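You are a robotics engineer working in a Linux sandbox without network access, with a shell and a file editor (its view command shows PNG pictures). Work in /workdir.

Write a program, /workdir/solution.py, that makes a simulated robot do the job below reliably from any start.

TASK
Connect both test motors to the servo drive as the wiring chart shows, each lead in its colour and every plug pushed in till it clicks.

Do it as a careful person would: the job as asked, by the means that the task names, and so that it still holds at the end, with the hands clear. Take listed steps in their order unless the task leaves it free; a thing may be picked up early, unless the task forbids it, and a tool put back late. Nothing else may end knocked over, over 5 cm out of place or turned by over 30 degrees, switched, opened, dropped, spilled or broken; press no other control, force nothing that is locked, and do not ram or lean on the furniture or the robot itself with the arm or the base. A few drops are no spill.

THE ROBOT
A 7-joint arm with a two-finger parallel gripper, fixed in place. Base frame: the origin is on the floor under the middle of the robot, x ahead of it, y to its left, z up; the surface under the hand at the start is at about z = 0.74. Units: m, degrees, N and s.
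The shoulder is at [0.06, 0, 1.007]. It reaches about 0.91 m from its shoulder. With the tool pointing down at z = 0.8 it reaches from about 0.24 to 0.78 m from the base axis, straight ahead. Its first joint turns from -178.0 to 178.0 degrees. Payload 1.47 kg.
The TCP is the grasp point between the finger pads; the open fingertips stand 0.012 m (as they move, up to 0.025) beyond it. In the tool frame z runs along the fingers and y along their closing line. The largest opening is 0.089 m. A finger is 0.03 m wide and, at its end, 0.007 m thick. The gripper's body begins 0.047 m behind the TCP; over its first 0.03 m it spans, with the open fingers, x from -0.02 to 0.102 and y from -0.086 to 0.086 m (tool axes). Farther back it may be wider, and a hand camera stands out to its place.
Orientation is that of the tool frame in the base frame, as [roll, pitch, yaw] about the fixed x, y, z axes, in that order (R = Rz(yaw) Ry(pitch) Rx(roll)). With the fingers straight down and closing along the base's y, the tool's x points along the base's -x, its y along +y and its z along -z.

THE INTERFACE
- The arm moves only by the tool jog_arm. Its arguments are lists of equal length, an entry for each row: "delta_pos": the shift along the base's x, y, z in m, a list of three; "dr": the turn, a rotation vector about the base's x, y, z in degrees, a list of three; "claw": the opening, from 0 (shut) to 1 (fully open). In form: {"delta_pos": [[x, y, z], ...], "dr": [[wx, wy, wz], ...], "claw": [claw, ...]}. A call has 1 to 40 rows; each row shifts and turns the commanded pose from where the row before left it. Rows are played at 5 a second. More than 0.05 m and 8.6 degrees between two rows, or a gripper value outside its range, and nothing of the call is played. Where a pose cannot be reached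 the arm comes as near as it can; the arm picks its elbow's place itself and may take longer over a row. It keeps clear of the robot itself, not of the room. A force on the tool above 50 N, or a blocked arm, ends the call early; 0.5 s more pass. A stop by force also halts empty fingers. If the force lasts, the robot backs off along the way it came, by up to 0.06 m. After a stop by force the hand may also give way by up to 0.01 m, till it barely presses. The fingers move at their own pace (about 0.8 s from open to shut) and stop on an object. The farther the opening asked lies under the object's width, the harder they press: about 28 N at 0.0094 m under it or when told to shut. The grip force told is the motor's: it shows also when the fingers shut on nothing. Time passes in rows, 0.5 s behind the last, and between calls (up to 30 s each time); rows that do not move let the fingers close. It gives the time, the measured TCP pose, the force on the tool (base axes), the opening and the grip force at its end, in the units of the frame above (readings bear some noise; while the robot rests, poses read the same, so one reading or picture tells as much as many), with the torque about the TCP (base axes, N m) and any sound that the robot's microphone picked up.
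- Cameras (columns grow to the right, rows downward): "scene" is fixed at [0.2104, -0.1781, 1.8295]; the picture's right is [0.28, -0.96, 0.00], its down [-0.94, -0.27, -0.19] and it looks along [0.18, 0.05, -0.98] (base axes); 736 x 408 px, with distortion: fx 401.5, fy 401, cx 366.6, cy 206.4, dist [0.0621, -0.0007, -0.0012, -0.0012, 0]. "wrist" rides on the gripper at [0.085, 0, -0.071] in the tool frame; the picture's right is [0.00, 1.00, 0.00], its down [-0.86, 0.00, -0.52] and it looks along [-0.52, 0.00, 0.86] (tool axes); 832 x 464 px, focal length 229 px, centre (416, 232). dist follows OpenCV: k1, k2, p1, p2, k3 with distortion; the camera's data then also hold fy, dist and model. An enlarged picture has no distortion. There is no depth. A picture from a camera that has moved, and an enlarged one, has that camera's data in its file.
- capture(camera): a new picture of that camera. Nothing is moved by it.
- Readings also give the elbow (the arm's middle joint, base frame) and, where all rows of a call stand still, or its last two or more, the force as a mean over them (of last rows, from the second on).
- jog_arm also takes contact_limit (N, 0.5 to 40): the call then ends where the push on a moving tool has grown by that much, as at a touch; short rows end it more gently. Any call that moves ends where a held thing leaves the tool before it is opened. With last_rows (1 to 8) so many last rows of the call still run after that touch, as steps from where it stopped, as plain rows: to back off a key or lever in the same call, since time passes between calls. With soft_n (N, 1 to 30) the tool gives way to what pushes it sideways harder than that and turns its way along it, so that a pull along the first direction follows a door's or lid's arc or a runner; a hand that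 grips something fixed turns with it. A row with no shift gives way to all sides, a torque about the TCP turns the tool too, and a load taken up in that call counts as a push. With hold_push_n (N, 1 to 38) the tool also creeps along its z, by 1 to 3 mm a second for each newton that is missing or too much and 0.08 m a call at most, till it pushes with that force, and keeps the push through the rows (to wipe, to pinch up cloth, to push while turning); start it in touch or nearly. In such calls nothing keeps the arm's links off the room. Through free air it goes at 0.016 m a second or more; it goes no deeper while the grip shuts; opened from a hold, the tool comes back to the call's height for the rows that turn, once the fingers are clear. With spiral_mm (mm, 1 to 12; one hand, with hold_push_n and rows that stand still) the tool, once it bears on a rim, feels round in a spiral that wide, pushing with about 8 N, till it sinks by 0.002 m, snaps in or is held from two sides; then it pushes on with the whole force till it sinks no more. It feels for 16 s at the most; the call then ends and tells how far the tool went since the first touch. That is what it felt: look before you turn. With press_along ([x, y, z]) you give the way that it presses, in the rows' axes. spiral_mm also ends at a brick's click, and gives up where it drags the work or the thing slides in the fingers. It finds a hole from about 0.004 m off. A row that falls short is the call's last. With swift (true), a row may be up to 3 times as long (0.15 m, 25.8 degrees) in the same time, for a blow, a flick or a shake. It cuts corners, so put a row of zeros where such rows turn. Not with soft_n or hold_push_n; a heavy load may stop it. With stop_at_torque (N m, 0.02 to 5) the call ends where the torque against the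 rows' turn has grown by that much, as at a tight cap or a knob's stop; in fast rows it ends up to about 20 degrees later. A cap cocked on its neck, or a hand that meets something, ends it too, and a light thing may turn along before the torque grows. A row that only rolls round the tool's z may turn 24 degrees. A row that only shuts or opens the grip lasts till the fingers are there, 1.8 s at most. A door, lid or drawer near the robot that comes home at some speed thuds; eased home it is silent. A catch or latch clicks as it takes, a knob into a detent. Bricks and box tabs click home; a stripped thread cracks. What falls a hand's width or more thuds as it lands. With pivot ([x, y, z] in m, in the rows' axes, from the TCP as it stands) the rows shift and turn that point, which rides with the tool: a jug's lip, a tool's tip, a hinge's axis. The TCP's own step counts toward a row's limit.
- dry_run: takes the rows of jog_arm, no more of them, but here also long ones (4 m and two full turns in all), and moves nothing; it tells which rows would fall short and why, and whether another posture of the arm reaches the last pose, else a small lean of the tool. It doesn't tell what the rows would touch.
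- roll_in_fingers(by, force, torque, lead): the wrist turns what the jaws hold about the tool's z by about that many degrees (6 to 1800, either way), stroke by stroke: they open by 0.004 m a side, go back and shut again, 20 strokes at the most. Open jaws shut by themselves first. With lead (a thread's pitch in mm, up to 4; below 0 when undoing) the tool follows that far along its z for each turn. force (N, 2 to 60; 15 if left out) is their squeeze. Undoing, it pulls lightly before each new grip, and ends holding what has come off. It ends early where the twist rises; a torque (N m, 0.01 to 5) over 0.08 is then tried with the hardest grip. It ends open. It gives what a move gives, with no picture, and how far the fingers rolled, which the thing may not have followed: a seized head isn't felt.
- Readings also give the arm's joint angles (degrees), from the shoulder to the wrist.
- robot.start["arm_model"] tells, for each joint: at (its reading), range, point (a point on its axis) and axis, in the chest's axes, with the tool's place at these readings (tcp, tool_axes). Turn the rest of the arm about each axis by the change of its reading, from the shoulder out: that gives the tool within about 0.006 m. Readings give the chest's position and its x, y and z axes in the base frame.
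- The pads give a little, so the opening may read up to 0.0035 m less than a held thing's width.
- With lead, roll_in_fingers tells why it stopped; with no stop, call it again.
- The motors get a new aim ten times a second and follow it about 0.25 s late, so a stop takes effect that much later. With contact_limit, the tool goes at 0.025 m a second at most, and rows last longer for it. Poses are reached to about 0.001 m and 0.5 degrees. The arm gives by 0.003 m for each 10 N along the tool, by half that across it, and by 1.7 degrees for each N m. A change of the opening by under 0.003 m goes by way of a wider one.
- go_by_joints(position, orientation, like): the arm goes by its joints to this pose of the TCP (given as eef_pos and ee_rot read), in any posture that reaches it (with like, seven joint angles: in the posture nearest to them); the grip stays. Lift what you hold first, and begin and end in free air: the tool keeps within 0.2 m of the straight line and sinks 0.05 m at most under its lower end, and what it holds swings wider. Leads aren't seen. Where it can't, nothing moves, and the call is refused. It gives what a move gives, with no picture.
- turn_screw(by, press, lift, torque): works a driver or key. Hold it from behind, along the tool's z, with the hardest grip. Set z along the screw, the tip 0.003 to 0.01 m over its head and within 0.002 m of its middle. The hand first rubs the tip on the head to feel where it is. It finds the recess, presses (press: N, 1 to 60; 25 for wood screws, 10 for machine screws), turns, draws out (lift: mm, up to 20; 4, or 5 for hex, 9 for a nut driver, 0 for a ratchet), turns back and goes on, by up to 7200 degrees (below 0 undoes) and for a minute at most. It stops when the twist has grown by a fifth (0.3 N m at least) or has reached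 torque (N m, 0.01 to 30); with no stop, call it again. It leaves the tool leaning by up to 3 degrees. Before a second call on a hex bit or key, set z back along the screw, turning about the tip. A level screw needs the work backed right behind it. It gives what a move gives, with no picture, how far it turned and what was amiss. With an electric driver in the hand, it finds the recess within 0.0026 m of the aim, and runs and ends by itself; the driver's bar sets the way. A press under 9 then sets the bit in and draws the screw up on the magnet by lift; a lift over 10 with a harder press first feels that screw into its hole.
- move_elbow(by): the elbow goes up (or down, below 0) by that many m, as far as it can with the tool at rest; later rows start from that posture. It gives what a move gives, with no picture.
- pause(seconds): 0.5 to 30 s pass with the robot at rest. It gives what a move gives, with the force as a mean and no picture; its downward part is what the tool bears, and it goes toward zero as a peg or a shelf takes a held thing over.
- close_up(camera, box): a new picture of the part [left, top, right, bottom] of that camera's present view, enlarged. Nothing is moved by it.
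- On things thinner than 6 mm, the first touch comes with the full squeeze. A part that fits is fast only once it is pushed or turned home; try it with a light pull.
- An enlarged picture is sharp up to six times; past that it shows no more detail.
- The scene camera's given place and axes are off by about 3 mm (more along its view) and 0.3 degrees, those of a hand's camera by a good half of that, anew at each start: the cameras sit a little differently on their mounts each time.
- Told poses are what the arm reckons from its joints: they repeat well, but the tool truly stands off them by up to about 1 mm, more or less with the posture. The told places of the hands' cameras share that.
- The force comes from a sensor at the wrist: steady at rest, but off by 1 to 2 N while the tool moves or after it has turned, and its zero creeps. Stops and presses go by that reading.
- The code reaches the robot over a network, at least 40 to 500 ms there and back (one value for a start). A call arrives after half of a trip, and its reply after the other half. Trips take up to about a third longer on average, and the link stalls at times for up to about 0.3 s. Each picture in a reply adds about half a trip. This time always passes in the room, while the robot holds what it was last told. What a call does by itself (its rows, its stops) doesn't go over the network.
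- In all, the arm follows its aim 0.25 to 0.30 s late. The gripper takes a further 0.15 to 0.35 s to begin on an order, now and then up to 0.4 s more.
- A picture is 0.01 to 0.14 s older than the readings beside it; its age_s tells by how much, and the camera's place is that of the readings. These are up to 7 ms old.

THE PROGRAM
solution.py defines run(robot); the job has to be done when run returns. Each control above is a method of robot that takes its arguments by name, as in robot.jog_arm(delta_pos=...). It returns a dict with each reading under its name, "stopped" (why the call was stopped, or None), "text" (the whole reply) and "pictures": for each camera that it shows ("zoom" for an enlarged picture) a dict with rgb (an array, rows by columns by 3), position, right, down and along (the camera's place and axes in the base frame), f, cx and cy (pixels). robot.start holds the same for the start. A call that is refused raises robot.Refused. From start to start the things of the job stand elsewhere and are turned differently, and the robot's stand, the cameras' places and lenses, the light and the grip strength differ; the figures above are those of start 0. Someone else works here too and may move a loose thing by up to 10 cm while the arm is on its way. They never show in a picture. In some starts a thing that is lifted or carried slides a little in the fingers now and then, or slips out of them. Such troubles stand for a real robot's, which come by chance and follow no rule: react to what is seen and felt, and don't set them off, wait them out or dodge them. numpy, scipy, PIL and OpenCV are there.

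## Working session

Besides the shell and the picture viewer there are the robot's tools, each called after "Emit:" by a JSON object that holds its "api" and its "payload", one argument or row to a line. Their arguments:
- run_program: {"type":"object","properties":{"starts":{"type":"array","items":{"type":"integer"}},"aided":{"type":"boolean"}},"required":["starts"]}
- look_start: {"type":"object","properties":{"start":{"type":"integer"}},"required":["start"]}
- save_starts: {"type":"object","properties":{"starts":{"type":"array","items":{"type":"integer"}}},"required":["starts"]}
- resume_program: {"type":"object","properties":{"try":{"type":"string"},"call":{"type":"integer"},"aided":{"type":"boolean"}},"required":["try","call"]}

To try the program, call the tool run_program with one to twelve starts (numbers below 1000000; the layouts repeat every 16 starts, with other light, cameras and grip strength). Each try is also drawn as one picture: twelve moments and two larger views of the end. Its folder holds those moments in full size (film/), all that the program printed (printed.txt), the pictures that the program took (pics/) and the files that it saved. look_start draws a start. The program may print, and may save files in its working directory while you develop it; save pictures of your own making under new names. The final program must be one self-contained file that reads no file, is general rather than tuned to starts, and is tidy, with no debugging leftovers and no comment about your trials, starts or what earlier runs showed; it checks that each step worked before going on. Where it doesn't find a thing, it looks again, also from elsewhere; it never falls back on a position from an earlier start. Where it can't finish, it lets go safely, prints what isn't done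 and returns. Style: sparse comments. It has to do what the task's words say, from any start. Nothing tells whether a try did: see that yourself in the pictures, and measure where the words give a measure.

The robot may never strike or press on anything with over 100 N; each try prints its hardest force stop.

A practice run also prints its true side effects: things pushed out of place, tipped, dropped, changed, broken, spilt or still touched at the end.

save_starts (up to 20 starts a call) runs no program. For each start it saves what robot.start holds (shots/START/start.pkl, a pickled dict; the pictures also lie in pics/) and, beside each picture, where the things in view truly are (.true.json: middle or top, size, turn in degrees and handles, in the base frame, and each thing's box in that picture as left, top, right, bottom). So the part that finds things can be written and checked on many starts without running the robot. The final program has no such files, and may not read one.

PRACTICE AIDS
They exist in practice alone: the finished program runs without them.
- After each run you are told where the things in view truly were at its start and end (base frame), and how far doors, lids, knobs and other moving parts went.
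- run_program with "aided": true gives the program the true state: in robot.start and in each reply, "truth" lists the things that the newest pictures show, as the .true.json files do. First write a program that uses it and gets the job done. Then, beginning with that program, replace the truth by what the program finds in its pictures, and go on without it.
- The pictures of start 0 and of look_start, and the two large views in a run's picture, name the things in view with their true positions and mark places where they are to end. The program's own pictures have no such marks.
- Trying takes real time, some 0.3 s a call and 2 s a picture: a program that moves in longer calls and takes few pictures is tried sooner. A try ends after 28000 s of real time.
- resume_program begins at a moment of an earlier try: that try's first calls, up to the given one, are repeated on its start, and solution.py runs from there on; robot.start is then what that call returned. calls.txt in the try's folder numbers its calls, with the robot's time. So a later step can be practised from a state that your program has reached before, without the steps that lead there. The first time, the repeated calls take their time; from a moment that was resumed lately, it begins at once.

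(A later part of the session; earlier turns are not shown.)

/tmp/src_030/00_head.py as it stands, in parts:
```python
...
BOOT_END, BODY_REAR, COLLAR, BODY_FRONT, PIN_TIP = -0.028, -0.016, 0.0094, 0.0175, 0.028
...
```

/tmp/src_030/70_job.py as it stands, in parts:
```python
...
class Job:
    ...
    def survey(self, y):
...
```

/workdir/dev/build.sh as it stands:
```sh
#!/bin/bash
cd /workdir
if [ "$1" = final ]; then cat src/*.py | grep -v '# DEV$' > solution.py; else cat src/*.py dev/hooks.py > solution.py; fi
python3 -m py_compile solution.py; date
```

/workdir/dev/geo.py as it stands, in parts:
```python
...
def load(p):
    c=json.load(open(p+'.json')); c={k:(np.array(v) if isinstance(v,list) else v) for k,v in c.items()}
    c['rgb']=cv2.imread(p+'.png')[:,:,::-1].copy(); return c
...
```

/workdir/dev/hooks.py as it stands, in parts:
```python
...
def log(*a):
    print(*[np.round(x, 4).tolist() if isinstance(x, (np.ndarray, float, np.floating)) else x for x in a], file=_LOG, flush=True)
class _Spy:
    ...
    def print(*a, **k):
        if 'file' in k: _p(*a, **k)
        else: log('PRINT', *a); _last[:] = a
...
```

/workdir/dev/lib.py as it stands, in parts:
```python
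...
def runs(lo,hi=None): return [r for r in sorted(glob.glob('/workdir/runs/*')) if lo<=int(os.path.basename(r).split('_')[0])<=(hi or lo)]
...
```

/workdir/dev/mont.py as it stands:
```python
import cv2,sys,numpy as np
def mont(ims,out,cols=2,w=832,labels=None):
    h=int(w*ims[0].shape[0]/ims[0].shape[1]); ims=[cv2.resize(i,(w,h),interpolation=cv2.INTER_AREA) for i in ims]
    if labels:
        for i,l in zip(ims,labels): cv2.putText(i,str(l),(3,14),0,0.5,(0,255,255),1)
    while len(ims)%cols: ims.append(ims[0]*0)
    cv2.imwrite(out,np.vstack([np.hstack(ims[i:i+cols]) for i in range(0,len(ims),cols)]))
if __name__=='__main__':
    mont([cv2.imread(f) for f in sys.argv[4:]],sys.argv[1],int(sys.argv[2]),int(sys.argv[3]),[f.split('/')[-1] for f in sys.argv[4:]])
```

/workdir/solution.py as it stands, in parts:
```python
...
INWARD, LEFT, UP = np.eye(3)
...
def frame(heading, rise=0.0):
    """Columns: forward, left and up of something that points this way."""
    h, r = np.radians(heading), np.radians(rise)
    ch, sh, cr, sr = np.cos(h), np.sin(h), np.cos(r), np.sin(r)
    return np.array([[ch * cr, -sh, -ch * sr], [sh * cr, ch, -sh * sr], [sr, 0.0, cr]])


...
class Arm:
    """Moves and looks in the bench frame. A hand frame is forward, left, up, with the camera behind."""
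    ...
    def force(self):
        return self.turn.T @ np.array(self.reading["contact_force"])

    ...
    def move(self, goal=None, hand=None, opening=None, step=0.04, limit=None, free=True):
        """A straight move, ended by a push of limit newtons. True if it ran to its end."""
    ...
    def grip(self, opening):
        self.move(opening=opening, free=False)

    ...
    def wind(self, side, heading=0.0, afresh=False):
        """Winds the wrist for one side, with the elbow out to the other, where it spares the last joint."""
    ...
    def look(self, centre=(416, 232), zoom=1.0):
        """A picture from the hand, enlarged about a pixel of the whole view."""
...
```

View /workdir/v/a.png

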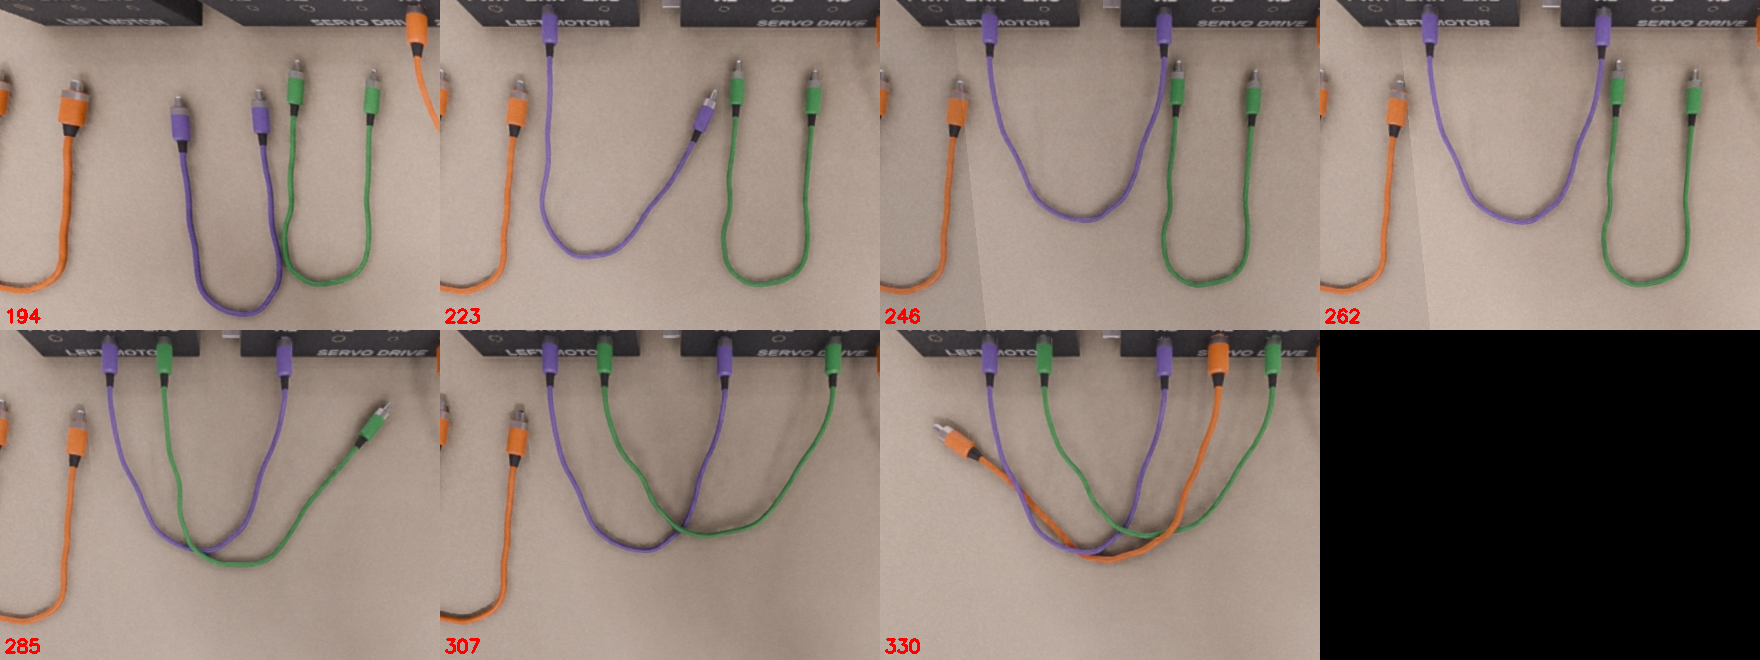

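```bash
cd /workdir && python3 - <<'E'
import glob
r='runs/031_start227'
num=lambda f:int(f.split('/')[-1].split('_')[0])
pics=sorted(map(num,glob.glob(r+'/pics/*_zoom.json')))
calls=[int(l.split()[0]) for l in open(r+'/calls.txt') if 'close_up' in l]
print(len(pics),len(calls),[(p,c) for p,c in zip(pics,calls) if p>235])
E
sed -n 210,240p runs/031_start227/calls.txt; cat runs/031_start227/pics/354_zoom.json; grep mouths runs/025_start147/log.txt
```

```text
83 83 [(238, 203), (246, 210), (247, 211), (249, 213), (252, 216), (262, 225), (263, 226), (265, 228), (268, 231), (277, 239), (285, 246), (286, 247), (288, 249), (291, 252), (300, 260), (307, 267), (308, 268), (310, 270), (313, 273), (322, 281), (330, 288), (331, 289), (333, 291), (336, 294), (344, 302), (352, 309), (354, 311), (356, 313), (361, 318)]
210 402.0 s close_up
211 402.5 s close_up
212 406.4 s jog_arm
213 406.8 s close_up
214 408.5 s jog_arm
215 409.8 s jog_arm
216 410.2 s close_up
217 411.7 s jog_arm
218 414.8 s jog_arm
219 416.3 s jog_arm
220 417.9 s jog_arm
221 420.6 s jog_arm
222 422.3 s jog_arm
223 428.9 s jog_arm
224 430.8 s jog_arm
225 431.1 s close_up
226 431.7 s close_up
227 435.8 s jog_arm
228 436.2 s close_up
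229 438.0 s jog_arm
230 439.3 s jog_arm
231 439.7 s close_up
232 441.2 s jog_arm
233 445.0 s jog_arm
234 446.7 s jog_arm
235 450.0 s jog_arm
236 450.4 s dry_run
237 456.5 s jog_arm
238 458.4 s jog_arm
239 458.8 s close_up
240 460.9 s jog_arm
{"position": [0.4749, 0.0625, 0.9358], "right": [0.002, 1.0, 0.0006], "down": [0.8561, -0.002, 0.5168], "along": [0.5168, -0.0006, -0.8561], "f": 732.1, "cx": 419.2, "cy": 160.0, "age_s": 0.026}mouths [[-0.0012, 0.3357, 0.7821], [-0.0009, 0.2857, 0.7819], [-0.0013, 0.2358, 0.7825], [-0.0003, 0.1255, 0.7817], [-0.0, 0.0754, 0.7814], [0.0001, 0.0253, 0.7812], [0.0005, -0.0251, 0.781], [0.0001, -0.0756, 0.7816], [-0.0003, -0.1255, 0.7826], [-0.0011, -0.2348, 0.784], [-0.0004, -0.2844, 0.7835], [-0.0002, -0.3341, 0.7838]]
```

```bash
cd /workdir && bash dev/build.sh && cat >> solution.py <<'E'
def _run(robot):
    arm=Arm(robot)
    def tr(y):
        arm.look()
        log('TRUTH',[t['centre'] for t in robot.truth if t['name']=='purple plug' and abs(t['centre'][1]-y)<0.02])
    arm.wind(1)
    for y,x in ((0.112,0.571),(0.272,0.573)):
        log('CASE',y)
        arm.move([x-0.006,y,0.87],frame(0),0.021)
        tr(y)
        arm.move([x-0.006,y,0.799],step=0.005,limit=6.0,free=False)
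        arm.grip(0.0); tr(y)
        if y<0.2:
            for i in range(4): arm.move(arm.aim+0.001*INWARD,free=False); tr(y)
            arm.move(arm.position+0.0005*INWARD,free=False)
        for i in range(8):
            arm.move(arm.aim-0.001*INWARD,free=False); tr(y)
        for i in range(9):
            arm.move(arm.aim+0.001*INWARD,free=False); tr(y)
        arm.grip(0.023); arm.move(arm.aim+0.07*UP)
E
```

```text
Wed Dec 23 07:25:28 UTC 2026
```

Emit:
{"api": "resume_program", "payload": {
  "try": "031_start227",
  "call": 319,
  "aided": true
}}

```text
start 227: the program ran to its end; ended at 719 s after 93 calls; force stops 0; side effects: none; picture: runs/032_start227/film.png
truly, at the start (base frame, m): purple brake lead middle [0.376, 0.158, 0.743]; purple plug middle [0.49, 0.209, 0.746], turned -85.0 degrees; purple plug middle [0.497, 0.13, 0.746], turned -85.0 degrees; orange power lead middle [0.395, 0.369, 0.744]; orange plug middle [0.516, 0.393, 0.748], turned -98.0 degrees; orange plug middle [0.505, 0.314, 0.748], turned -98.0 degrees; green encoder lead middle [0.404, 0.065, 0.743]; green plug middle [0.526, 0.095, 0.746], turned -94.0 degrees; green plug middle [0.517, 0.019, 0.746], turned -95.0 degrees; orange power lead middle [0.383, -0.016, 0.746]; orange plug middle [0.502, -0.042, 0.748], turned -120.0 degrees; orange plug middle [0.471, -0.102, 0.748], turned -117.0 degrees; green encoder lead middle [0.4, -0.373, 0.743]; green plug middle [0.504, -0.306, 0.746], turned -76.0 degrees; green plug middle [0.524, -0.383, 0.746], turned -76.0 degrees; purple brake lead middle [0.361, -0.178, 0.743]
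truly, at the end (base frame, m): purple brake lead middle [0.461, 0.203, 0.761]; purple plug middle [0.571, 0.272, 0.782], turned -90.0 degrees; purple plug middle [0.571, 0.112, 0.781], turned -90.0 degrees; orange power lead middle [0.477, 0.188, 0.763]; orange plug middle [0.573, 0.321, 0.782], turned -88.0 degrees; orange plug middle [0.573, 0.063, 0.782], turned -92.0 degrees; green encoder lead middle [0.474, 0.132, 0.767]; green plug middle [0.573, 0.222, 0.782], turned -90.0 degrees; green plug middle [0.573, 0.012, 0.782], turned -90.0 degrees; orange power lead middle [0.468, -0.143, 0.762]; orange plug middle [0.573, -0.038, 0.782], turned -89.0 degrees; orange plug middle [0.573, -0.248, 0.782], turned -91.0 degrees; green encoder lead middle [0.476, -0.22, 0.766]; green plug middle [0.573, -0.088, 0.782], turned -89.0 degrees; green plug middle [0.573, -0.347, 0.782], turned -91.0 degrees; purple brake lead middle [0.468, -0.225, 0.768]
```

```bash
cd /workdir && grep -v " look " runs/032_start227/log.txt | sed 's/J \[[^]]*\]//' | cut -c1-150 | paste -sd' ' | sed 's/ *#/\n#/g'
```

```text
#1 jog t 619.8 [0.4887, 0.0007, 1.0069] F [-0.1, -0.4, 0.1] w 0.0888
#2 go_ t 627.3 [0.4898, 0.0001, 1.007] F [-0.4, 0.3, -0.2] w 0.0888   CASE 0.112
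#3 jog t 629.4 [0.5652, 0.1123, 0.8702] F [0.0, 0.0, 0.1] w 0.0213   TRUTH [[0.571, 0.112, 0.781]]
#5 jog t 633.9 [0.565, 0.112, 0.799] F [-0.3, 0.3, 0.0] w 0.0213  6.0
#6 jog t 635.4 [0.5648, 0.112, 0.7991] F [-0.2, 0.3, -0.1] w 0.0129   TRUTH [[0.571, 0.112, 0.781]]
#8 jog t 637.1 [0.5649, 0.1121, 0.7991] F [-3.8, -0.8, 1.7] w 0.0129   TRUTH [[0.572, 0.112, 0.781]]
#10 jog t 638.8 [0.5649, 0.1121, 0.7992] F [-5.5, -0.5, 2.3] w 0.0129   TRUTH [[0.572, 0.112, 0.781]]
#12 jog t 640.5 [0.5649, 0.1121, 0.7992] F [-7.3, -0.3, 3.0] w 0.0129   TRUTH [[0.572, 0.112, 0.781]]
#14 jog t 642.1 [0.5658, 0.112, 0.7994] F [-8.6, -0.8, 3.7] w 0.0129   TRUTH [[0.572, 0.112, 0.781]]
#16 jog t 643.9 [0.5659, 0.112, 0.7993] F [-1.8, 1.5, -0.1] w 0.0129
#17 jog t 645.8 [0.5659, 0.112, 0.7994] F [1.1, 1.2, -2.0] w 0.0129   TRUTH [[0.572, 0.112, 0.781]]
#19 jog t 647.5 [0.5658, 0.112, 0.7993] F [4.3, 1.9, -4.4] w 0.0129   TRUTH [[0.572, 0.112, 0.781]]
#21 jog t 649.2 [0.5658, 0.112, 0.7993] F [6.5, 1.9, -4.9] w 0.0129   TRUTH [[0.572, 0.112, 0.781]]
#23 jog t 650.9 [0.565, 0.112, 0.7991] F [8.3, 2.5, -6.0] w 0.0129   TRUTH [[0.572, 0.112, 0.781]]
#25 jog t 652.6 [0.5643, 0.112, 0.7993] F [8.2, 2.5, -6.2] w 0.0129   TRUTH [[0.571, 0.112, 0.781]]
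#27 jog t 654.3 [0.5635, 0.1119, 0.7992] F [8.3, 2.3, -5.8] w 0.0129   TRUTH [[0.57, 0.112, 0.781]]
#29 jog t 656.0 [0.5605, 0.1119, 0.7992] F [3.8, 1.3, -3.8] w 0.0129   TRUTH [[0.567, 0.112, 0.781]]
#31 jog t 657.6 [0.5589, 0.112, 0.7994] F [3.3, 0.7, -3.2] w 0.0129   TRUTH [[0.566, 0.112, 0.781]]
#33 jog t 659.3 [0.5589, 0.112, 0.7993] F [0.6, 0.2, -1.0] w 0.0129   TRUTH [[0.566, 0.112, 0.781]]
#35 jog t 661.0 [0.559, 0.1119, 0.7994] F [-0.8, 1.4, -1.9] w 0.0129   TRUTH [[0.566, 0.112, 0.781]]
#37 jog t 662.7 [0.5599, 0.112, 0.7992] F [-4.0, 0.5, -0.1] w 0.0129   TRUTH [[0.567, 0.112, 0.781]]
#39 jog t 664.4 [0.5601, 0.112, 0.7993] F [-5.1, 0.7, -0.9] w 0.0129   TRUTH [[0.567, 0.112, 0.781]]
#41 jog t 666.1 [0.561, 0.1121, 0.7994] F [-7.0, 0.7, -0.1] w 0.0129   TRUTH [[0.568, 0.112, 0.781]]
#43 jog t 667.8 [0.5612, 0.1121, 0.7995] F [-7.2, 1.0, -0.2] w 0.0129   TRUTH [[0.568, 0.112, 0.781]]
#45 jog t 669.5 [0.5618, 0.1122, 0.7994] F [-8.9, -0.3, -0.1] w 0.0129   TRUTH [[0.568, 0.112, 0.781]]
#47 jog t 671.2 [0.5626, 0.1122, 0.7995] F [-10.8, 0.0, -0.1] w 0.0129   TRUTH [[0.569, 0.112, 0.781]]
#49 jog t 672.9 [0.5643, 0.1121, 0.7994] F [-8.1, 0.1, 0.1] w 0.0129   TRUTH [[0.571, 0.112, 0.781]]
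#51 jog t 676.6 [0.5645, 0.1121, 0.7986] F [-0.1, 0.3, 0.2] w 0.0228
#52 jog t 678.1 [0.567, 0.1122, 0.87] F [0.1, 0.2, 0.1] w 0.0228   CASE 0.272
#53 jog t 680.3 [0.5667, 0.2722, 0.8702] F [0.2, 0.2, 0.1] w 0.0207   TRUTH [[0.573, 0.272, 0.782]]
#55 jog t 684.8 [0.5666, 0.2721, 0.7991] F [0.2, 0.1, 0.1] w 0.0207  6.0
#56 jog t 686.4 [0.5667, 0.2723, 0.7995] F [0.1, 0.0, 0.2] w 0.0129   TRUTH [[0.573, 0.272, 0.782]]
#58 jog t 688.1 [0.5667, 0.2723, 0.7994] F [3.3, 1.8, 0.1] w 0.0129   TRUTH [[0.573, 0.272, 0.782]]
#60 jog t 689.7 [0.5667, 0.2723, 0.7994] F [5.1, 1.7, -0.1] w 0.0129   TRUTH [[0.573, 0.272, 0.782]]
#62 jog t 691.4 [0.5666, 0.2723, 0.7994] F [7.7, 2.6, 0.3] w 0.0129   TRUTH [[0.573, 0.272, 0.782]]
#64 jog t 693.1 [0.5666, 0.2722, 0.7993] F [7.8, 3.0, 0.2] w 0.0129   TRUTH [[0.573, 0.272, 0.782]]
#66 jog t 694.8 [0.5661, 0.2722, 0.7994] F [8.2, 2.2, 0.0] w 0.0129   TRUTH [[0.572, 0.272, 0.782]]
#68 jog t 696.5 [0.5646, 0.2719, 0.7993] F [8.4, 3.0, 0.0] w 0.0129   TRUTH [[0.571, 0.272, 0.782]]
#70 jog t 698.2 [0.564, 0.2721, 0.7992] F [8.3, 2.3, 0.0] w 0.0129   TRUTH [[0.57, 0.272, 0.782]]
#72 jog t 699.9 [0.5631, 0.272, 0.7992] F [8.5, 2.2, -0.1] w 0.0129   TRUTH [[0.569, 0.272, 0.782]]
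#74 jog t 701.6 [0.563, 0.272, 0.7992] F [8.1, 2.5, -0.1] w 0.0129   TRUTH [[0.569, 0.272, 0.782]]
#76 jog t 703.2 [0.563, 0.272, 0.7993] F [5.1, 1.2, 0.1] w 0.0129   TRUTH [[0.569, 0.272, 0.782]]
#78 jog t 705.0 [0.563, 0.272, 0.7993] F [3.8, 1.4, 0.0] w 0.0129   TRUTH [[0.569, 0.272, 0.782]]
#80 jog t 706.7 [0.563, 0.2721, 0.7994] F [0.7, 0.2, 0.1] w 0.0129   TRUTH [[0.569, 0.272, 0.782]]
#82 jog t 708.4 [0.5631, 0.2721, 0.7994] F [-1.9, 0.6, 0.4] w 0.0129   TRUTH [[0.569, 0.272, 0.782]]
#84 jog t 710.0 [0.5631, 0.2721, 0.7995] F [-5.5, -0.6, 2.0] w 0.0129   TRUTH [[0.569, 0.272, 0.782]]
#86 jog t 711.7 [0.5631, 0.2721, 0.7995] F [-5.5, -0.8, 1.8] w 0.0129   TRUTH [[0.569, 0.272, 0.782]]
#88 jog t 713.5 [0.5636, 0.2721, 0.7996] F [-7.4, -1.8, 2.4] w 0.0129   TRUTH [[0.57, 0.272, 0.782]]
#90 jog t 715.1 [0.5649, 0.2724, 0.7996] F [-7.8, -1.3, 2.3] w 0.0129   TRUTH [[0.571, 0.272, 0.782]]
#92 jog t 717.7 [0.565, 0.2724, 0.7997] F [0.3, -0.1, 0.1] w 0.0228
#93 jog t 719.0 [0.568, 0.2714, 0.8693] F [0.5, 0.5, -0.6] w 0.0228  
```

```bash
cd /workdir && cat dev/lib.py | head -40; python3 - <<'E'
import glob,numpy as np
G=[];N=[]
for f in sorted(glob.glob('runs/02[2-8]_*/log.txt')):
    L=[l.split() for l in open(f) if l.startswith('   inspect')][-12:]
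    if len(L)<12 or any(l[-1]!='True' for l in L): continue
    d={' '.join(l[1:-3]):float(l[-3])*1000 for l in L}
    T=["left PWR","left BRK","left ENC","X1","X2","X3","X4","X5","X6","right PWR","right BRK","right ENC"]
    G.append([d[t] for t in T]);N.append(f[5:-8])
G=np.array(G); print(len(G)); np.set_printoptions(precision=2,suppress=True,linewidth=160)
print('mean',G.mean(0)); print('std ',G.std(0)); print('max ',G.max(0)); print('min ',G.min(0))
R=(G.reshape(-1,4,3)-np.median(G.reshape(-1,4,3),2,keepdims=True)).reshape(-1,12)
print('rel med mean',R.mean(0)); print('std ',R.std(0)); print('max ',R.max(0))
R=(G.reshape(-1,4,3)-np.min(G.reshape(-1,4,3),2,keepdims=True)).reshape(-1,12)
print('rel min mean',R.mean(0)); print('std ',R.std(0)); print('max ',R.max(0))
for i,j in np.argwhere(R>0.85): print(N[i],j,G[i,j-j%3:j-j%3+3])
E
```

```text
import glob,pickle,time,sys,os,json
exec(''.join(open(f).read() for f in sorted(glob.glob('/workdir/src/[0-8]*.py'))))
sys.path.insert(0,'/workdir/dev')
from mont import mont
np.set_printoptions(precision=4,suppress=True,linewidth=200)
def log(*a): pass
def loadv(p):
    d=pickle.load(open(p,'rb')); v=View.__new__(View)
    v.rgb=cv2.imdecode(d['jpg'],1)[:,:,::-1].astype(np.float32); v.grey=v.rgb.mean(2)
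    for k in d:
        if k!='jpg': setattr(v,k,d[k])
    v.tag=p.split('/')[-2].split('_')[1]+' '+os.path.basename(p)[1:-4]; v.path=p
    return v
def bgr(a): return np.ascontiguousarray(np.clip(a,0,255)[:,:,::-1].astype(np.uint8))
def runs(lo,hi=None): return [r for r in sorted(glob.glob('/workdir/runs/*')) if lo<=int(os.path.basename(r).split('_')[0])<=(hi or lo)]
WIRING=[('orange', 0, 4), ('orange', 6, 9), ('purple', 1, 3), ('purple', 8, 10), ('green', 2, 5), ('green', 7, 11)]
def overlay(survey,tiles,leads):
    im = np.max([v.flatten(v.rgb, survey.sheet) for v in tiles], 0)
    im = cv2.resize(bgr(im), None, fx=1.5, fy=1.5)
    for lead in leads:
        for p in survey.pixel(lead.path[::2]): cv2.circle(im, (p * 1.5 + .25).round().astype(int).tolist(), 1, (255, 255, 255), -1)
        for e in lead.ends:
            a, b = (survey.pixel(e.at(np.array([0, 0.04]))) * 1.5 + .25).round().astype(int).tolist()
            cv2.line(im, a, b, (0, 0, 255) if e.terminal is None else (255, 0, 0), 1)
    return np.ascontiguousarray(im.transpose(1, 0, 2)[::-1, ::-1][:440, 90:-90])
def surveys(r):
    g=[]
    for f in sorted(glob.glob(r+'/v*survey.pkl')):
        n=int(f.split('/v')[-1][:4])
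        if g and n==g[-1][0]+1: g[-1]=(n,g[-1][1]+[f])
        else: g.append((n,[f]))
    return g
45
mean [-0.47 -0.63 -0.48 -0.75 -0.57 -0.65 -0.55 -0.45 -0.51 -0.37 -0.49 -0.4 ]
std  [0.64 0.53 0.55 0.69 0.6  0.72 0.69 0.73 0.67 0.61 0.43 0.53]
max  [1.7 1.3 1.1 1.7 0.5 1.7 1.1 1.2 1.3 1.3 1.1 1.3]
min  [-1.6 -1.6 -1.5 -3.8 -3.3 -3.4 -3.9 -3.6 -3.6 -1.6 -1.3 -1.3]
rel med mean [ 0.11 -0.05  0.1  -0.08  0.1   0.02 -0.02  0.08  0.02  0.05 -0.07  0.02]
std  [0.3  0.23 0.35 0.39 0.2  0.44 0.32 0.3  0.16 0.34 0.26 0.16]
max  [1.4 0.8 1.7 2.2 0.7 2.3 0.8 1.3 0.5 1.2 0.4 0.7]
rel min mean [0.26 0.1  0.25 0.16 0.34 0.26 0.17 0.26 0.21 0.26 0.14 0.24]
std  [0.37 0.21 0.37 0.39 0.34 0.4  0.28 0.36 0.21 0.39 0.16 0.3 ]
max  [1.7 1.1 1.8 2.3 1.4 2.4 1.  1.7 0.8 1.6 0.6 1.5]
022_start79 6 [ 0.1 -0.5 -0.8]
022_start84 0 [ 0.6 -0.4 -0.3]
022_start84 9 [ 0.5 -0.7 -0.5]
022_start95 4 [-0.8 -0.3 -1.6]
024_start114 4 [-0.2  0.5 -0.4]
024_start114 7 [-0.5  1.2 -0.1]
024_start115 3 [ 1.7 -0.6 -0.5]
024_start117 2 [-0.5 -0.7  0.5]
024_start117 6 [ 0.4 -0.5 -0.4]
024_start130 7 [-0.3  0.8 -0.3]
024_start130 9 [ 1.  -0.6  0.3]
024_start130 11 [ 1.  -0.6  0.3]
024_start132 0 [ 1.7 -0.   0.7]
024_start132 4 [-1.1  0.3 -0.3]
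024_start143 1 [-0.3  0.8  0. ]
025_start117 2 [-0.3 -0.7  0.6]
025_start129 3 [-0.5 -0.2 -1.5]
025_start129 4 [-0.5 -0.2 -1.5]
025_start129 6 [1.1 0.1 0.4]
026_start148 5 [-0.7 -0.6  1.7]
027_start117 2 [-1.6 -1.5  0.2]
027_start162 7 [-0.7  0.8 -0.1]
027_start162 9 [ 0.3 -1.   0.5]
027_start162 11 [ 0.3 -1.   0.5]
027_start167 11 [-0.6 -0.4  0.3]
027_start171 9 [ 0.5 -0.8 -0.7]
028_start193 0 [ 0.7 -0.9 -0.7]
```

```bash
cd /workdir && bash dev/build.sh && cat >> solution.py <<'E'
def _run(robot):
    arm=Arm(robot)
    arm.wind(1)
    for y,x,out in ((0.112,0.5715,0.0),(0.272,0.573,0.007),(0.222,0.573,0.0135),(0.012,0.573,0.010)):
        log('CASE',y)
        arm.move([x-0.006,y,0.87],frame(0),0.021)
        arm.move([x-0.006,y,0.799],step=0.005,limit=6.0,free=False)
        arm.grip(0.0)
        if out: arm.move(arm.aim-out*INWARD,step=0.001,free=False); arm.move(arm.aim+(out-0.002)*INWARD,step=0.001,free=False)
        for i in range(24):
            arm.move(arm.aim+0.0005*INWARD,free=False)
            if arm.force[0]<-18: break
        arm.move(arm.position+0.0005*INWARD,free=False)
        arm.grip(0.023); arm.move(arm.aim+0.07*UP)
E
```

```text
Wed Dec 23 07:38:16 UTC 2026
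```

Emit:
{"api": "resume_program", "payload": {
  "try": "031_start227",
  "call": 319
}}

```text
start 227: the program ran to its end; ended at 787 s after 115 calls; force stops 0; side effects: none; picture: runs/033_start227/film.png
truly, at the start (base frame, m): purple brake lead middle [0.376, 0.158, 0.743]; purple plug middle [0.49, 0.209, 0.746], turned -85.0 degrees; purple plug middle [0.497, 0.13, 0.746], turned -85.0 degrees; orange power lead middle [0.395, 0.369, 0.744]; orange plug middle [0.516, 0.393, 0.748], turned -98.0 degrees; orange plug middle [0.505, 0.314, 0.748], turned -98.0 degrees; green encoder lead middle [0.404, 0.065, 0.743]; green plug middle [0.526, 0.095, 0.746], turned -94.0 degrees; green plug middle [0.517, 0.019, 0.746], turned -95.0 degrees; orange power lead middle [0.383, -0.016, 0.746]; orange plug middle [0.502, -0.042, 0.748], turned -120.0 degrees; orange plug middle [0.471, -0.102, 0.748], turned -117.0 degrees; green encoder lead middle [0.4, -0.373, 0.743]; green plug middle [0.504, -0.306, 0.746], turned -76.0 degrees; green plug middle [0.524, -0.383, 0.746], turned -76.0 degrees; purple brake lead middle [0.361, -0.178, 0.743]
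truly, at the end (base frame, m): purple brake lead middle [0.463, 0.202, 0.761]; purple plug middle [0.573, 0.272, 0.782], turned -90.0 degrees; purple plug middle [0.573, 0.112, 0.781], turned -91.0 degrees; orange power lead middle [0.477, 0.188, 0.763]; orange plug middle [0.573, 0.321, 0.782], turned -88.0 degrees; orange plug middle [0.573, 0.063, 0.782], turned -92.0 degrees; green encoder lead middle [0.474, 0.133, 0.767]; green plug middle [0.573, 0.222, 0.782], turned -90.0 degrees; green plug middle [0.573, 0.012, 0.782], turned -90.0 degrees; orange power lead middle [0.468, -0.143, 0.762]; orange plug middle [0.573, -0.038, 0.782], turned -89.0 degrees; orange plug middle [0.573, -0.248, 0.782], turned -91.0 degrees; green encoder lead middle [0.476, -0.22, 0.766]; green plug middle [0.573, -0.088, 0.782], turned -89.0 degrees; green plug middle [0.573, -0.347, 0.782], turned -91.0 degrees; purple brake lead middle [0.468, -0.225, 0.768]
```

```bash
cd /workdir && python3 - <<'E'
import re
for l in open('runs/033_start227/log.txt'):
    if l.startswith('CASE'): print('\n'+l.strip()); continue
    m=re.search(r'\[([-\d.]+),.*?F \[([-\d.]+),',l)
    if m: print('%.1f/%s%s'%(float(m[1])*1000-560,m[2],' <'+l[l.index('heard'):].strip()+'>' if 'heard' in l else ''),end='  ')
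E
```

```text
-71.3/-0.1  -70.2/-0.4  
CASE 0.112
5.8/0.3  5.7/0.0  5.7/-0.1  5.7/-0.1  5.7/-2.8  5.7/-2.7  5.7/-4.3  5.8/-5.9  5.8/-6.0  5.8/-7.6  6.1/-8.3  6.1/-8.3  7.3/-8.3  7.3/-8.2  7.4/-10.1  7.4/-10.1  7.5/-11.9  7.5/-13.5  7.6/-13.4  7.6/-15.5  7.6/-15.3  7.7/-17.4  7.7/-19.1  7.4/-2.3  8.9/0.3  7.8/-0.5  
CASE 0.272
6.6/-0.3  7.2/0.6  7.2/0.0  4.1/8.5  4.2/-1.8  4.2/-2.1  4.2/-3.8  4.2/-5.4  4.2/-5.5  4.3/-6.7  4.3/-6.8  5.2/-7.7  5.3/-7.6  5.3/-7.5  6.0/-7.7  6.0/-7.5  7.0/-7.6  7.4/-8.9  7.4/-8.8  7.4/-9.5  7.5/-11.2  7.5/-11.0  7.5/-14.3  7.5/-14.3  7.5/-14.2  7.5/-15.9  7.6/-17.3  7.6/-18.9  7.4/-0.6  7.8/0.5  7.6/0.5  
CASE 0.222
6.4/0.4  6.4/-0.1  6.4/-0.1  -6.9/0.4 <heard: pop>  1.6/-7.0  1.9/-8.0  1.9/-7.9  2.4/-9.0  2.6/-9.6  2.6/-9.7  4.2/-7.9  4.2/-7.8  5.4/-7.9 <heard: snap>  5.4/-8.0  6.6/-7.9  6.6/-7.8  6.6/-7.9  6.7/-10.2  6.7/-10.2  6.7/-11.7  6.8/-13.4  6.8/-13.3  6.8/-14.9  6.8/-14.9  6.9/-17.8  6.9/-17.8  6.9/-19.6  6.7/-0.2  7.1/0.0  7.0/0.1  
CASE 0.012
6.7/0.2  6.5/-0.1  6.5/-0.6  -3.0/0.4 <heard: pop>  1.6/-8.5  1.8/-9.0  2.2/-10.1  2.4/-10.8  2.7/-8.7  4.0/-8.0  5.4/-8.0 <heard: snap>  5.4/-8.1  6.0/-8.0  6.5/-8.6  6.7/-9.7  6.7/-11.8  6.7/-11.8  6.8/-13.5  6.8/-13.7  6.8/-14.9  6.9/-16.9  6.9/-16.9  6.9/-18.7  6.7/-2.9  7.9/0.0  7.3/-0.2  
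```

```bash
cd /workdir && cat dev/diffplan.py; cat > dev/stub.py <<'E'
exec(open('/workdir/dev/lib.py').read())
import re,ast
rows=[]
for r in runs(int(sys.argv[1]),int(sys.argv[2])):
    if not os.path.exists(r+'/log.txt'): continue
    L=open(r+'/log.txt').read().splitlines()
    sv=sorted(glob.glob(r+'/v*survey.pkl'))
    if not sv: continue
    d=pickle.load(open(sv[0],'rb')); turn,origin=d['turn'],d['origin']
    seated=[];ex=None
    for i,l in enumerate(L):
        m=re.match(r'\s+survey s(\d+)',l)
        if m: seated=[c for g,p,ends in pickle.load(open(f'{r}/l{m[1]}.pkl','rb')) for _,c,h,t in ends if t is not None]; ex=None
        m=re.match(r'\s+examine (\[.*?\]) (\S+)',l)
        if m: ex=float(m[2])
        m=re.match(r'\s+#(\d+) jog t \S+ (\[.*?\]) F (\[.*?\]) w (\S+) J \[.*?\] 6.0(.*)',l)
        if m and ex is not None:
            p=turn.T@(np.array(ast.literal_eval(m[2]))-origin); F=turn.T@np.array(ast.literal_eval(m[3])); w=float(m[4]); p0=p.copy(); p[2]=min(p[2],0.767)
            for c in seated:
                Ls=np.arange(0,0.05,0.002); pts=c+np.outer(BOOT_END-Ls,INWARD)
                x,y,z=((pts-p)@frame(ex)).T
                ov=np.where(np.abs(x)<0.015,w/2+np.interp(z,(-0.025,-0.005,0.015,0.03),(0.007,0.013,0.022,0.034))-np.abs(y),-1)
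                if ov.max()>0:
                    k=np.argmax(ov>0); rows.append((Ls[k],'%s #%s L %.0f overlap %.0f (max %.0f) y %.0f w %.0f head %.0f F %s %s'%(r.split('/')[-1],m[1],Ls[k]*1e3,ov[k]*1e3,ov.max()*1e3,abs(y[k])*1e3,w*1e3,ex,np.round(F,1),m[5][:12])))
            ex=None
for _,s in sorted(rows): print(s)
E
python3 dev/stub.py 19 28
```

```text
exec(open('/workdir/dev/retrace.py').read().replace("__name__=='__main__'","0"))
from multiprocessing import Pool
G=dict(globals()); exec(open(sys.argv[1]+'/60_plan.py').read(),G)
def one(f):
    L,sh,name,r,n=pickle.load(open(f,'rb'))
    leads=[Lead([Plug(*p) for p in e],*rest) for e,*rest in L]
    if all(len(l.seated)==2 for l in leads): return
    side=1 if TERMINALS.index(name)<6 else -1; out=[]
    for cp in (G['choose_plug'],choose_plug):
        l,e=cp(leads,sockets_of(r),sh,side,defaultdict(list)); out.append(TERMINALS[l.goals[e]])
    if out[0]!=out[1]: return int(r.split("start")[1])%16,f[8:-4],name,*out
with Pool(2) as P:
    R=P.map(one,sorted(glob.glob('/tmp/st/*')))
print(len(R)); [print(x) for x in sorted(filter(None,R))]
027_start169 #102 L 4 overlap 1 (max 1) y 32 w 21 head 15 F [ 0.3 -0.   0.2] 
025_start117 #219 L 6 overlap 12 (max 12) y 20 w 21 head -7 F [-1.9 -0.2  4.2] 
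027_start117 #255 L 6 overlap 12 (max 12) y 21 w 21 head -8 F [-2.1 -0.1  4.2] 
027_start171 #102 L 6 overlap 1 (max 18) y 24 w 4 head -31 F [-0.  -0.2  0.4] 
019_start49 #427 L 8 overlap 0 (max 6) y 37 w 30 head 49 F [-0.1  0.   0.2] 
024_start115 #216 L 8 overlap 15 (max 17) y 18 w 21 head -4 F [-1.6 -0.3  3.6]  stopped in 
024_start115 #231 L 8 overlap 15 (max 17) y 17 w 21 head -4 F [-2.3 -0.8  2.1]  stopped in 
024_start117 #370 L 8 overlap 12 (max 12) y 21 w 21 head -8 F [-2.1 -0.1  4.3] 
025_start129 #393 L 8 overlap 0 (max 6) y 37 w 30 head 49 F [-0.2  0.1  0. ] 
027_start161 #321 L 8 overlap 1 (max 7) y 39 w 34 head 51 F [0.6 0.3 0. ] 
019_start63 #387 L 12 overlap 11 (max 14) y 20 w 14 head 7 F [-0.5  0.3  0.4] 
019_start68 #82 L 12 overlap 7 (max 9) y 28 w 25 head 5 F [-0.1  0.2  0.4] 
022_start65 #349 L 12 overlap 2 (max 13) y 35 w 29 head 52 F [ 0.1 -0.1  0.7] 
025_start148 #736 L 12 overlap 13 (max 13) y 19 w 14 head -6 F [0.2 0.4 1.9] 
027_start148 #90 L 12 overlap 6 (max 8) y 29 w 25 head 5 F [ 0.3 -0.   0.1] 
027_start167 #283 L 12 overlap 6 (max 6) y 28 w 25 head -9 F [-0.1  0.3 -0.2] 
027_start168 #215 L 12 overlap 4 (max 14) y 29 w 21 head -20 F [ 0.1  0.2 -0.2] 
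027_start180 #81 L 12 overlap 7 (max 9) y 28 w 25 head 5 F [-0.4  0.4  0.5] 
028_start177 #318 L 12 overlap 1 (max 2) y 37 w 30 head 50 F [-0.1 -0.1 -0.1] 
028_start193 #321 L 12 overlap 1 (max 3) y 37 w 30 head 49 F [-0.1 -0.4  0. ] 
019_start63 #1467 L 14 overlap 27 (max 27) y 1 w 12 head -19 F [ 1.3 -0.4  3.5]  stopped in 
022_start74 #279 L 14 overlap 6 (max 6) y 29 w 25 head -8 F [-0.1 -0.   0.2] 
027_start168 #280 L 14 overlap 0 (max 16) y 35 w 25 head 54 F [-0.   0.1 -0.2] 
019_start55 #281 L 16 overlap 2 (max 2) y 32 w 20 head -1 F [-0.7  2.5  2.5] 
022_start71 #270 L 16 overlap 2 (max 2) y 31 w 20 head -1 F [ 0.2 -0.2  0.2] 
027_start167 #304 L 16 overlap 1 (max 1) y 32 w 21 head -2 F [0.  0.2 0.4] 
019_start57 #404 L 18 overlap 2 (max 15) y 31 w 21 head 25 F [ 0.6 -0.6  0. ] 
025_start158 #145 L 18 overlap 0 (max 6) y 32 w 21 head -11 F [-0.2  0.1  0.6] 
027_start167 #162 L 18 overlap 0 (max 8) y 33 w 21 head -21 F [-0.1  0.1  0. ] 
019_start55 #172 L 20 overlap 0 (max 7) y 34 w 20 head -21 F [0.5 0.4 1. ] 
024_start132 #123 L 24 overlap 0 (max 15) y 33 w 21 head -39 F [-0.4 -0.1  0.3] 
022_start84 #102 L 26 overlap 3 (max 9) y 30 w 21 head -16 F [ 0.3 -0.3  0.1] 
025_start148 #123 L 26 overlap 1 (max 15) y 32 w 21 head -39 F [-0.1 -0.3 -0.2] 
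019_start57 #355 L 28 overlap 8 (max 8) y 26 w 21 head 33 F [-0.1  0.3  0.1] 
019_start58 #175 L 28 overlap 1 (max 19) y 23 w 4 head 61 F [-0.3  0.2 -0.7] 
025_start158 #145 L 28 overlap 13 (max 13) y 19 w 21 head -11 F [-0.2  0.1  0.6] 
026_start148 #76 L 28 overlap 20 (max 27) y 9 w 14 head 19 F [-0.1  0.   3. ]  stopped in 
027_start164 #123 L 28 overlap 1 (max 6) y 32 w 21 head -39 F [ 0.5 -0.1  0.3] 
027_start180 #123 L 28 overlap 1 (max 13) y 32 w 21 head -38 F [-0.3 -0.3  0.2] 
019_start55 #172 L 30 overlap 18 (max 18) y 16 w 20 head -21 F [0.5 0.4 1. ] 
019_start55 #311 L 30 overlap 11 (max 11) y 20 w 14 head 2 F [ 0.4 -0.4  0.7] 
027_start162 #848 L 30 overlap 1 (max 17) y 33 w 21 head 114 F [-0.2 -0.1  0. ] 
027_start167 #162 L 30 overlap 15 (max 15) y 18 w 21 head -21 F [-0.1  0.1  0. ] 
019_start55 #311 L 32 overlap 1 (max 1) y 30 w 14 head 2 F [ 0.4 -0.4  0.7] 
019_start68 #126 L 32 overlap 0 (max 12) y 33 w 21 head -47 F [-0.2  0.1  0. ] 
027_start162 #790 L 32 overlap 1 (max 10) y 30 w 14 head 146 F [0.  0.3 1. ] 
028_start185 #85 L 32 overlap 14 (max 16) y 21 w 25 head 4 F [-0.2  0.1  0.2] 
019_start57 #60 L 34 overlap 14 (max 15) y 21 w 25 head 5 F [-0.   0.3 -0.1] 
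019_start63 #197 L 34 overlap 2 (max 2) y 32 w 21 head 6 F [-0.1 -0.1  0.3] 
022_start71 #302 L 34 overlap 2 (max 7) y 28 w 14 head -19 F [-0.1  0.3  0.4] 
022_start73 #60 L 34 overlap 15 (max 16) y 21 w 25 head 4 F [-0.  -0.1  0. ] 
022_start74 #182 L 34 overlap 0 (max 13) y 29 w 13 head 64 F [0.2 0.2 0. ] 
022_start79 #124 L 34 overlap 1 (max 1) y 33 w 21 head 6 F [-0.4 -0.4  0.7] 
024_start137 #86 L 34 overlap 14 (max 15) y 20 w 25 head 5 F [-0.  -0.1 -0.1] 
027_start169 #60 L 34 overlap 14 (max 16) y 21 w 25 head 5 F [-1.2  0.8  2.1] 
027_start175 #175 L 34 overlap 2 (max 2) y 32 w 21 head 5 F [0.4 0.4 0.8] 
028_start201 #85 L 34 overlap 15 (max 16) y 21 w 25 head 5 F [-0.2  0.1  0.5] 
022_start95 #129 L 36 overlap 0 (max 0) y 33 w 21 head 6 F [ 0.  -0.1 -0.2] 
024_start143 #175 L 36 overlap 0 (max 0) y 32 w 20 head 5 F [-0.1  0.1  0.2] 
024_start143 #217 L 36 overlap 18 (max 18) y 14 w 21 head 15 F [-0.4 -0.1  0.2] 
025_start148 #692 L 36 overlap 16 (max 16) y 20 w 25 head 29 F [-0.4 -0.2  1.8]  stopped in 
027_start175 #217 L 36 overlap 21 (max 21) y 14 w 21 head 15 F [ 0.1 -0.   0.1] 
028_start191 #124 L 36 overlap 2 (max 2) y 32 w 22 head 5 F [ 0.4  0.  -0.4] 
019_start57 #404 L 40 overlap 11 (max 11) y 23 w 21 head 25 F [ 0.6 -0.6  0. ] 
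022_start65 #301 L 40 overlap 15 (max 15) y 19 w 21 head -51 F [-0.5 -0.1  1. ] 
019_start63 #1090 L 42 overlap 10 (max 14) y 19 w 14 head 43 F [-1.3 -0.   1.5]  stopped in 
025_start148 #593 L 42 overlap 13 (max 13) y 13 w 4 head 44 F [1.2 0.3 2.3]  stopped in 
027_start162 #348 L 42 overlap 2 (max 7) y 27 w 12 head 60 F [1.6 1.3 2.9] 
025_start157 #134 L 44 overlap 30 (max 31) y 3 w 21 head 20 F [-0.1 -0.1  0.2] 
019_start63 #1240 L 46 overlap 17 (max 19) y 13 w 14 head 61 F [-0.1 -0.3  1.6] 
019_start63 #581 L 46 overlap 17 (max 17) y 12 w 14 head -182 F [-0.   0.4  3.5]  stopped in 
025_start158 #261 L 46 overlap 10 (max 10) y 23 w 21 head 12 F [-0.2  0.4  0.2] 
019_start63 #1012 L 48 overlap 22 (max 22) y 8 w 14 head -6 F [-0.3 -0.   0. ] 
024_start130 #461 L 48 overlap 23 (max 23) y 11 w 21 head 31 F [-0.  -0.1  0.8] 
```

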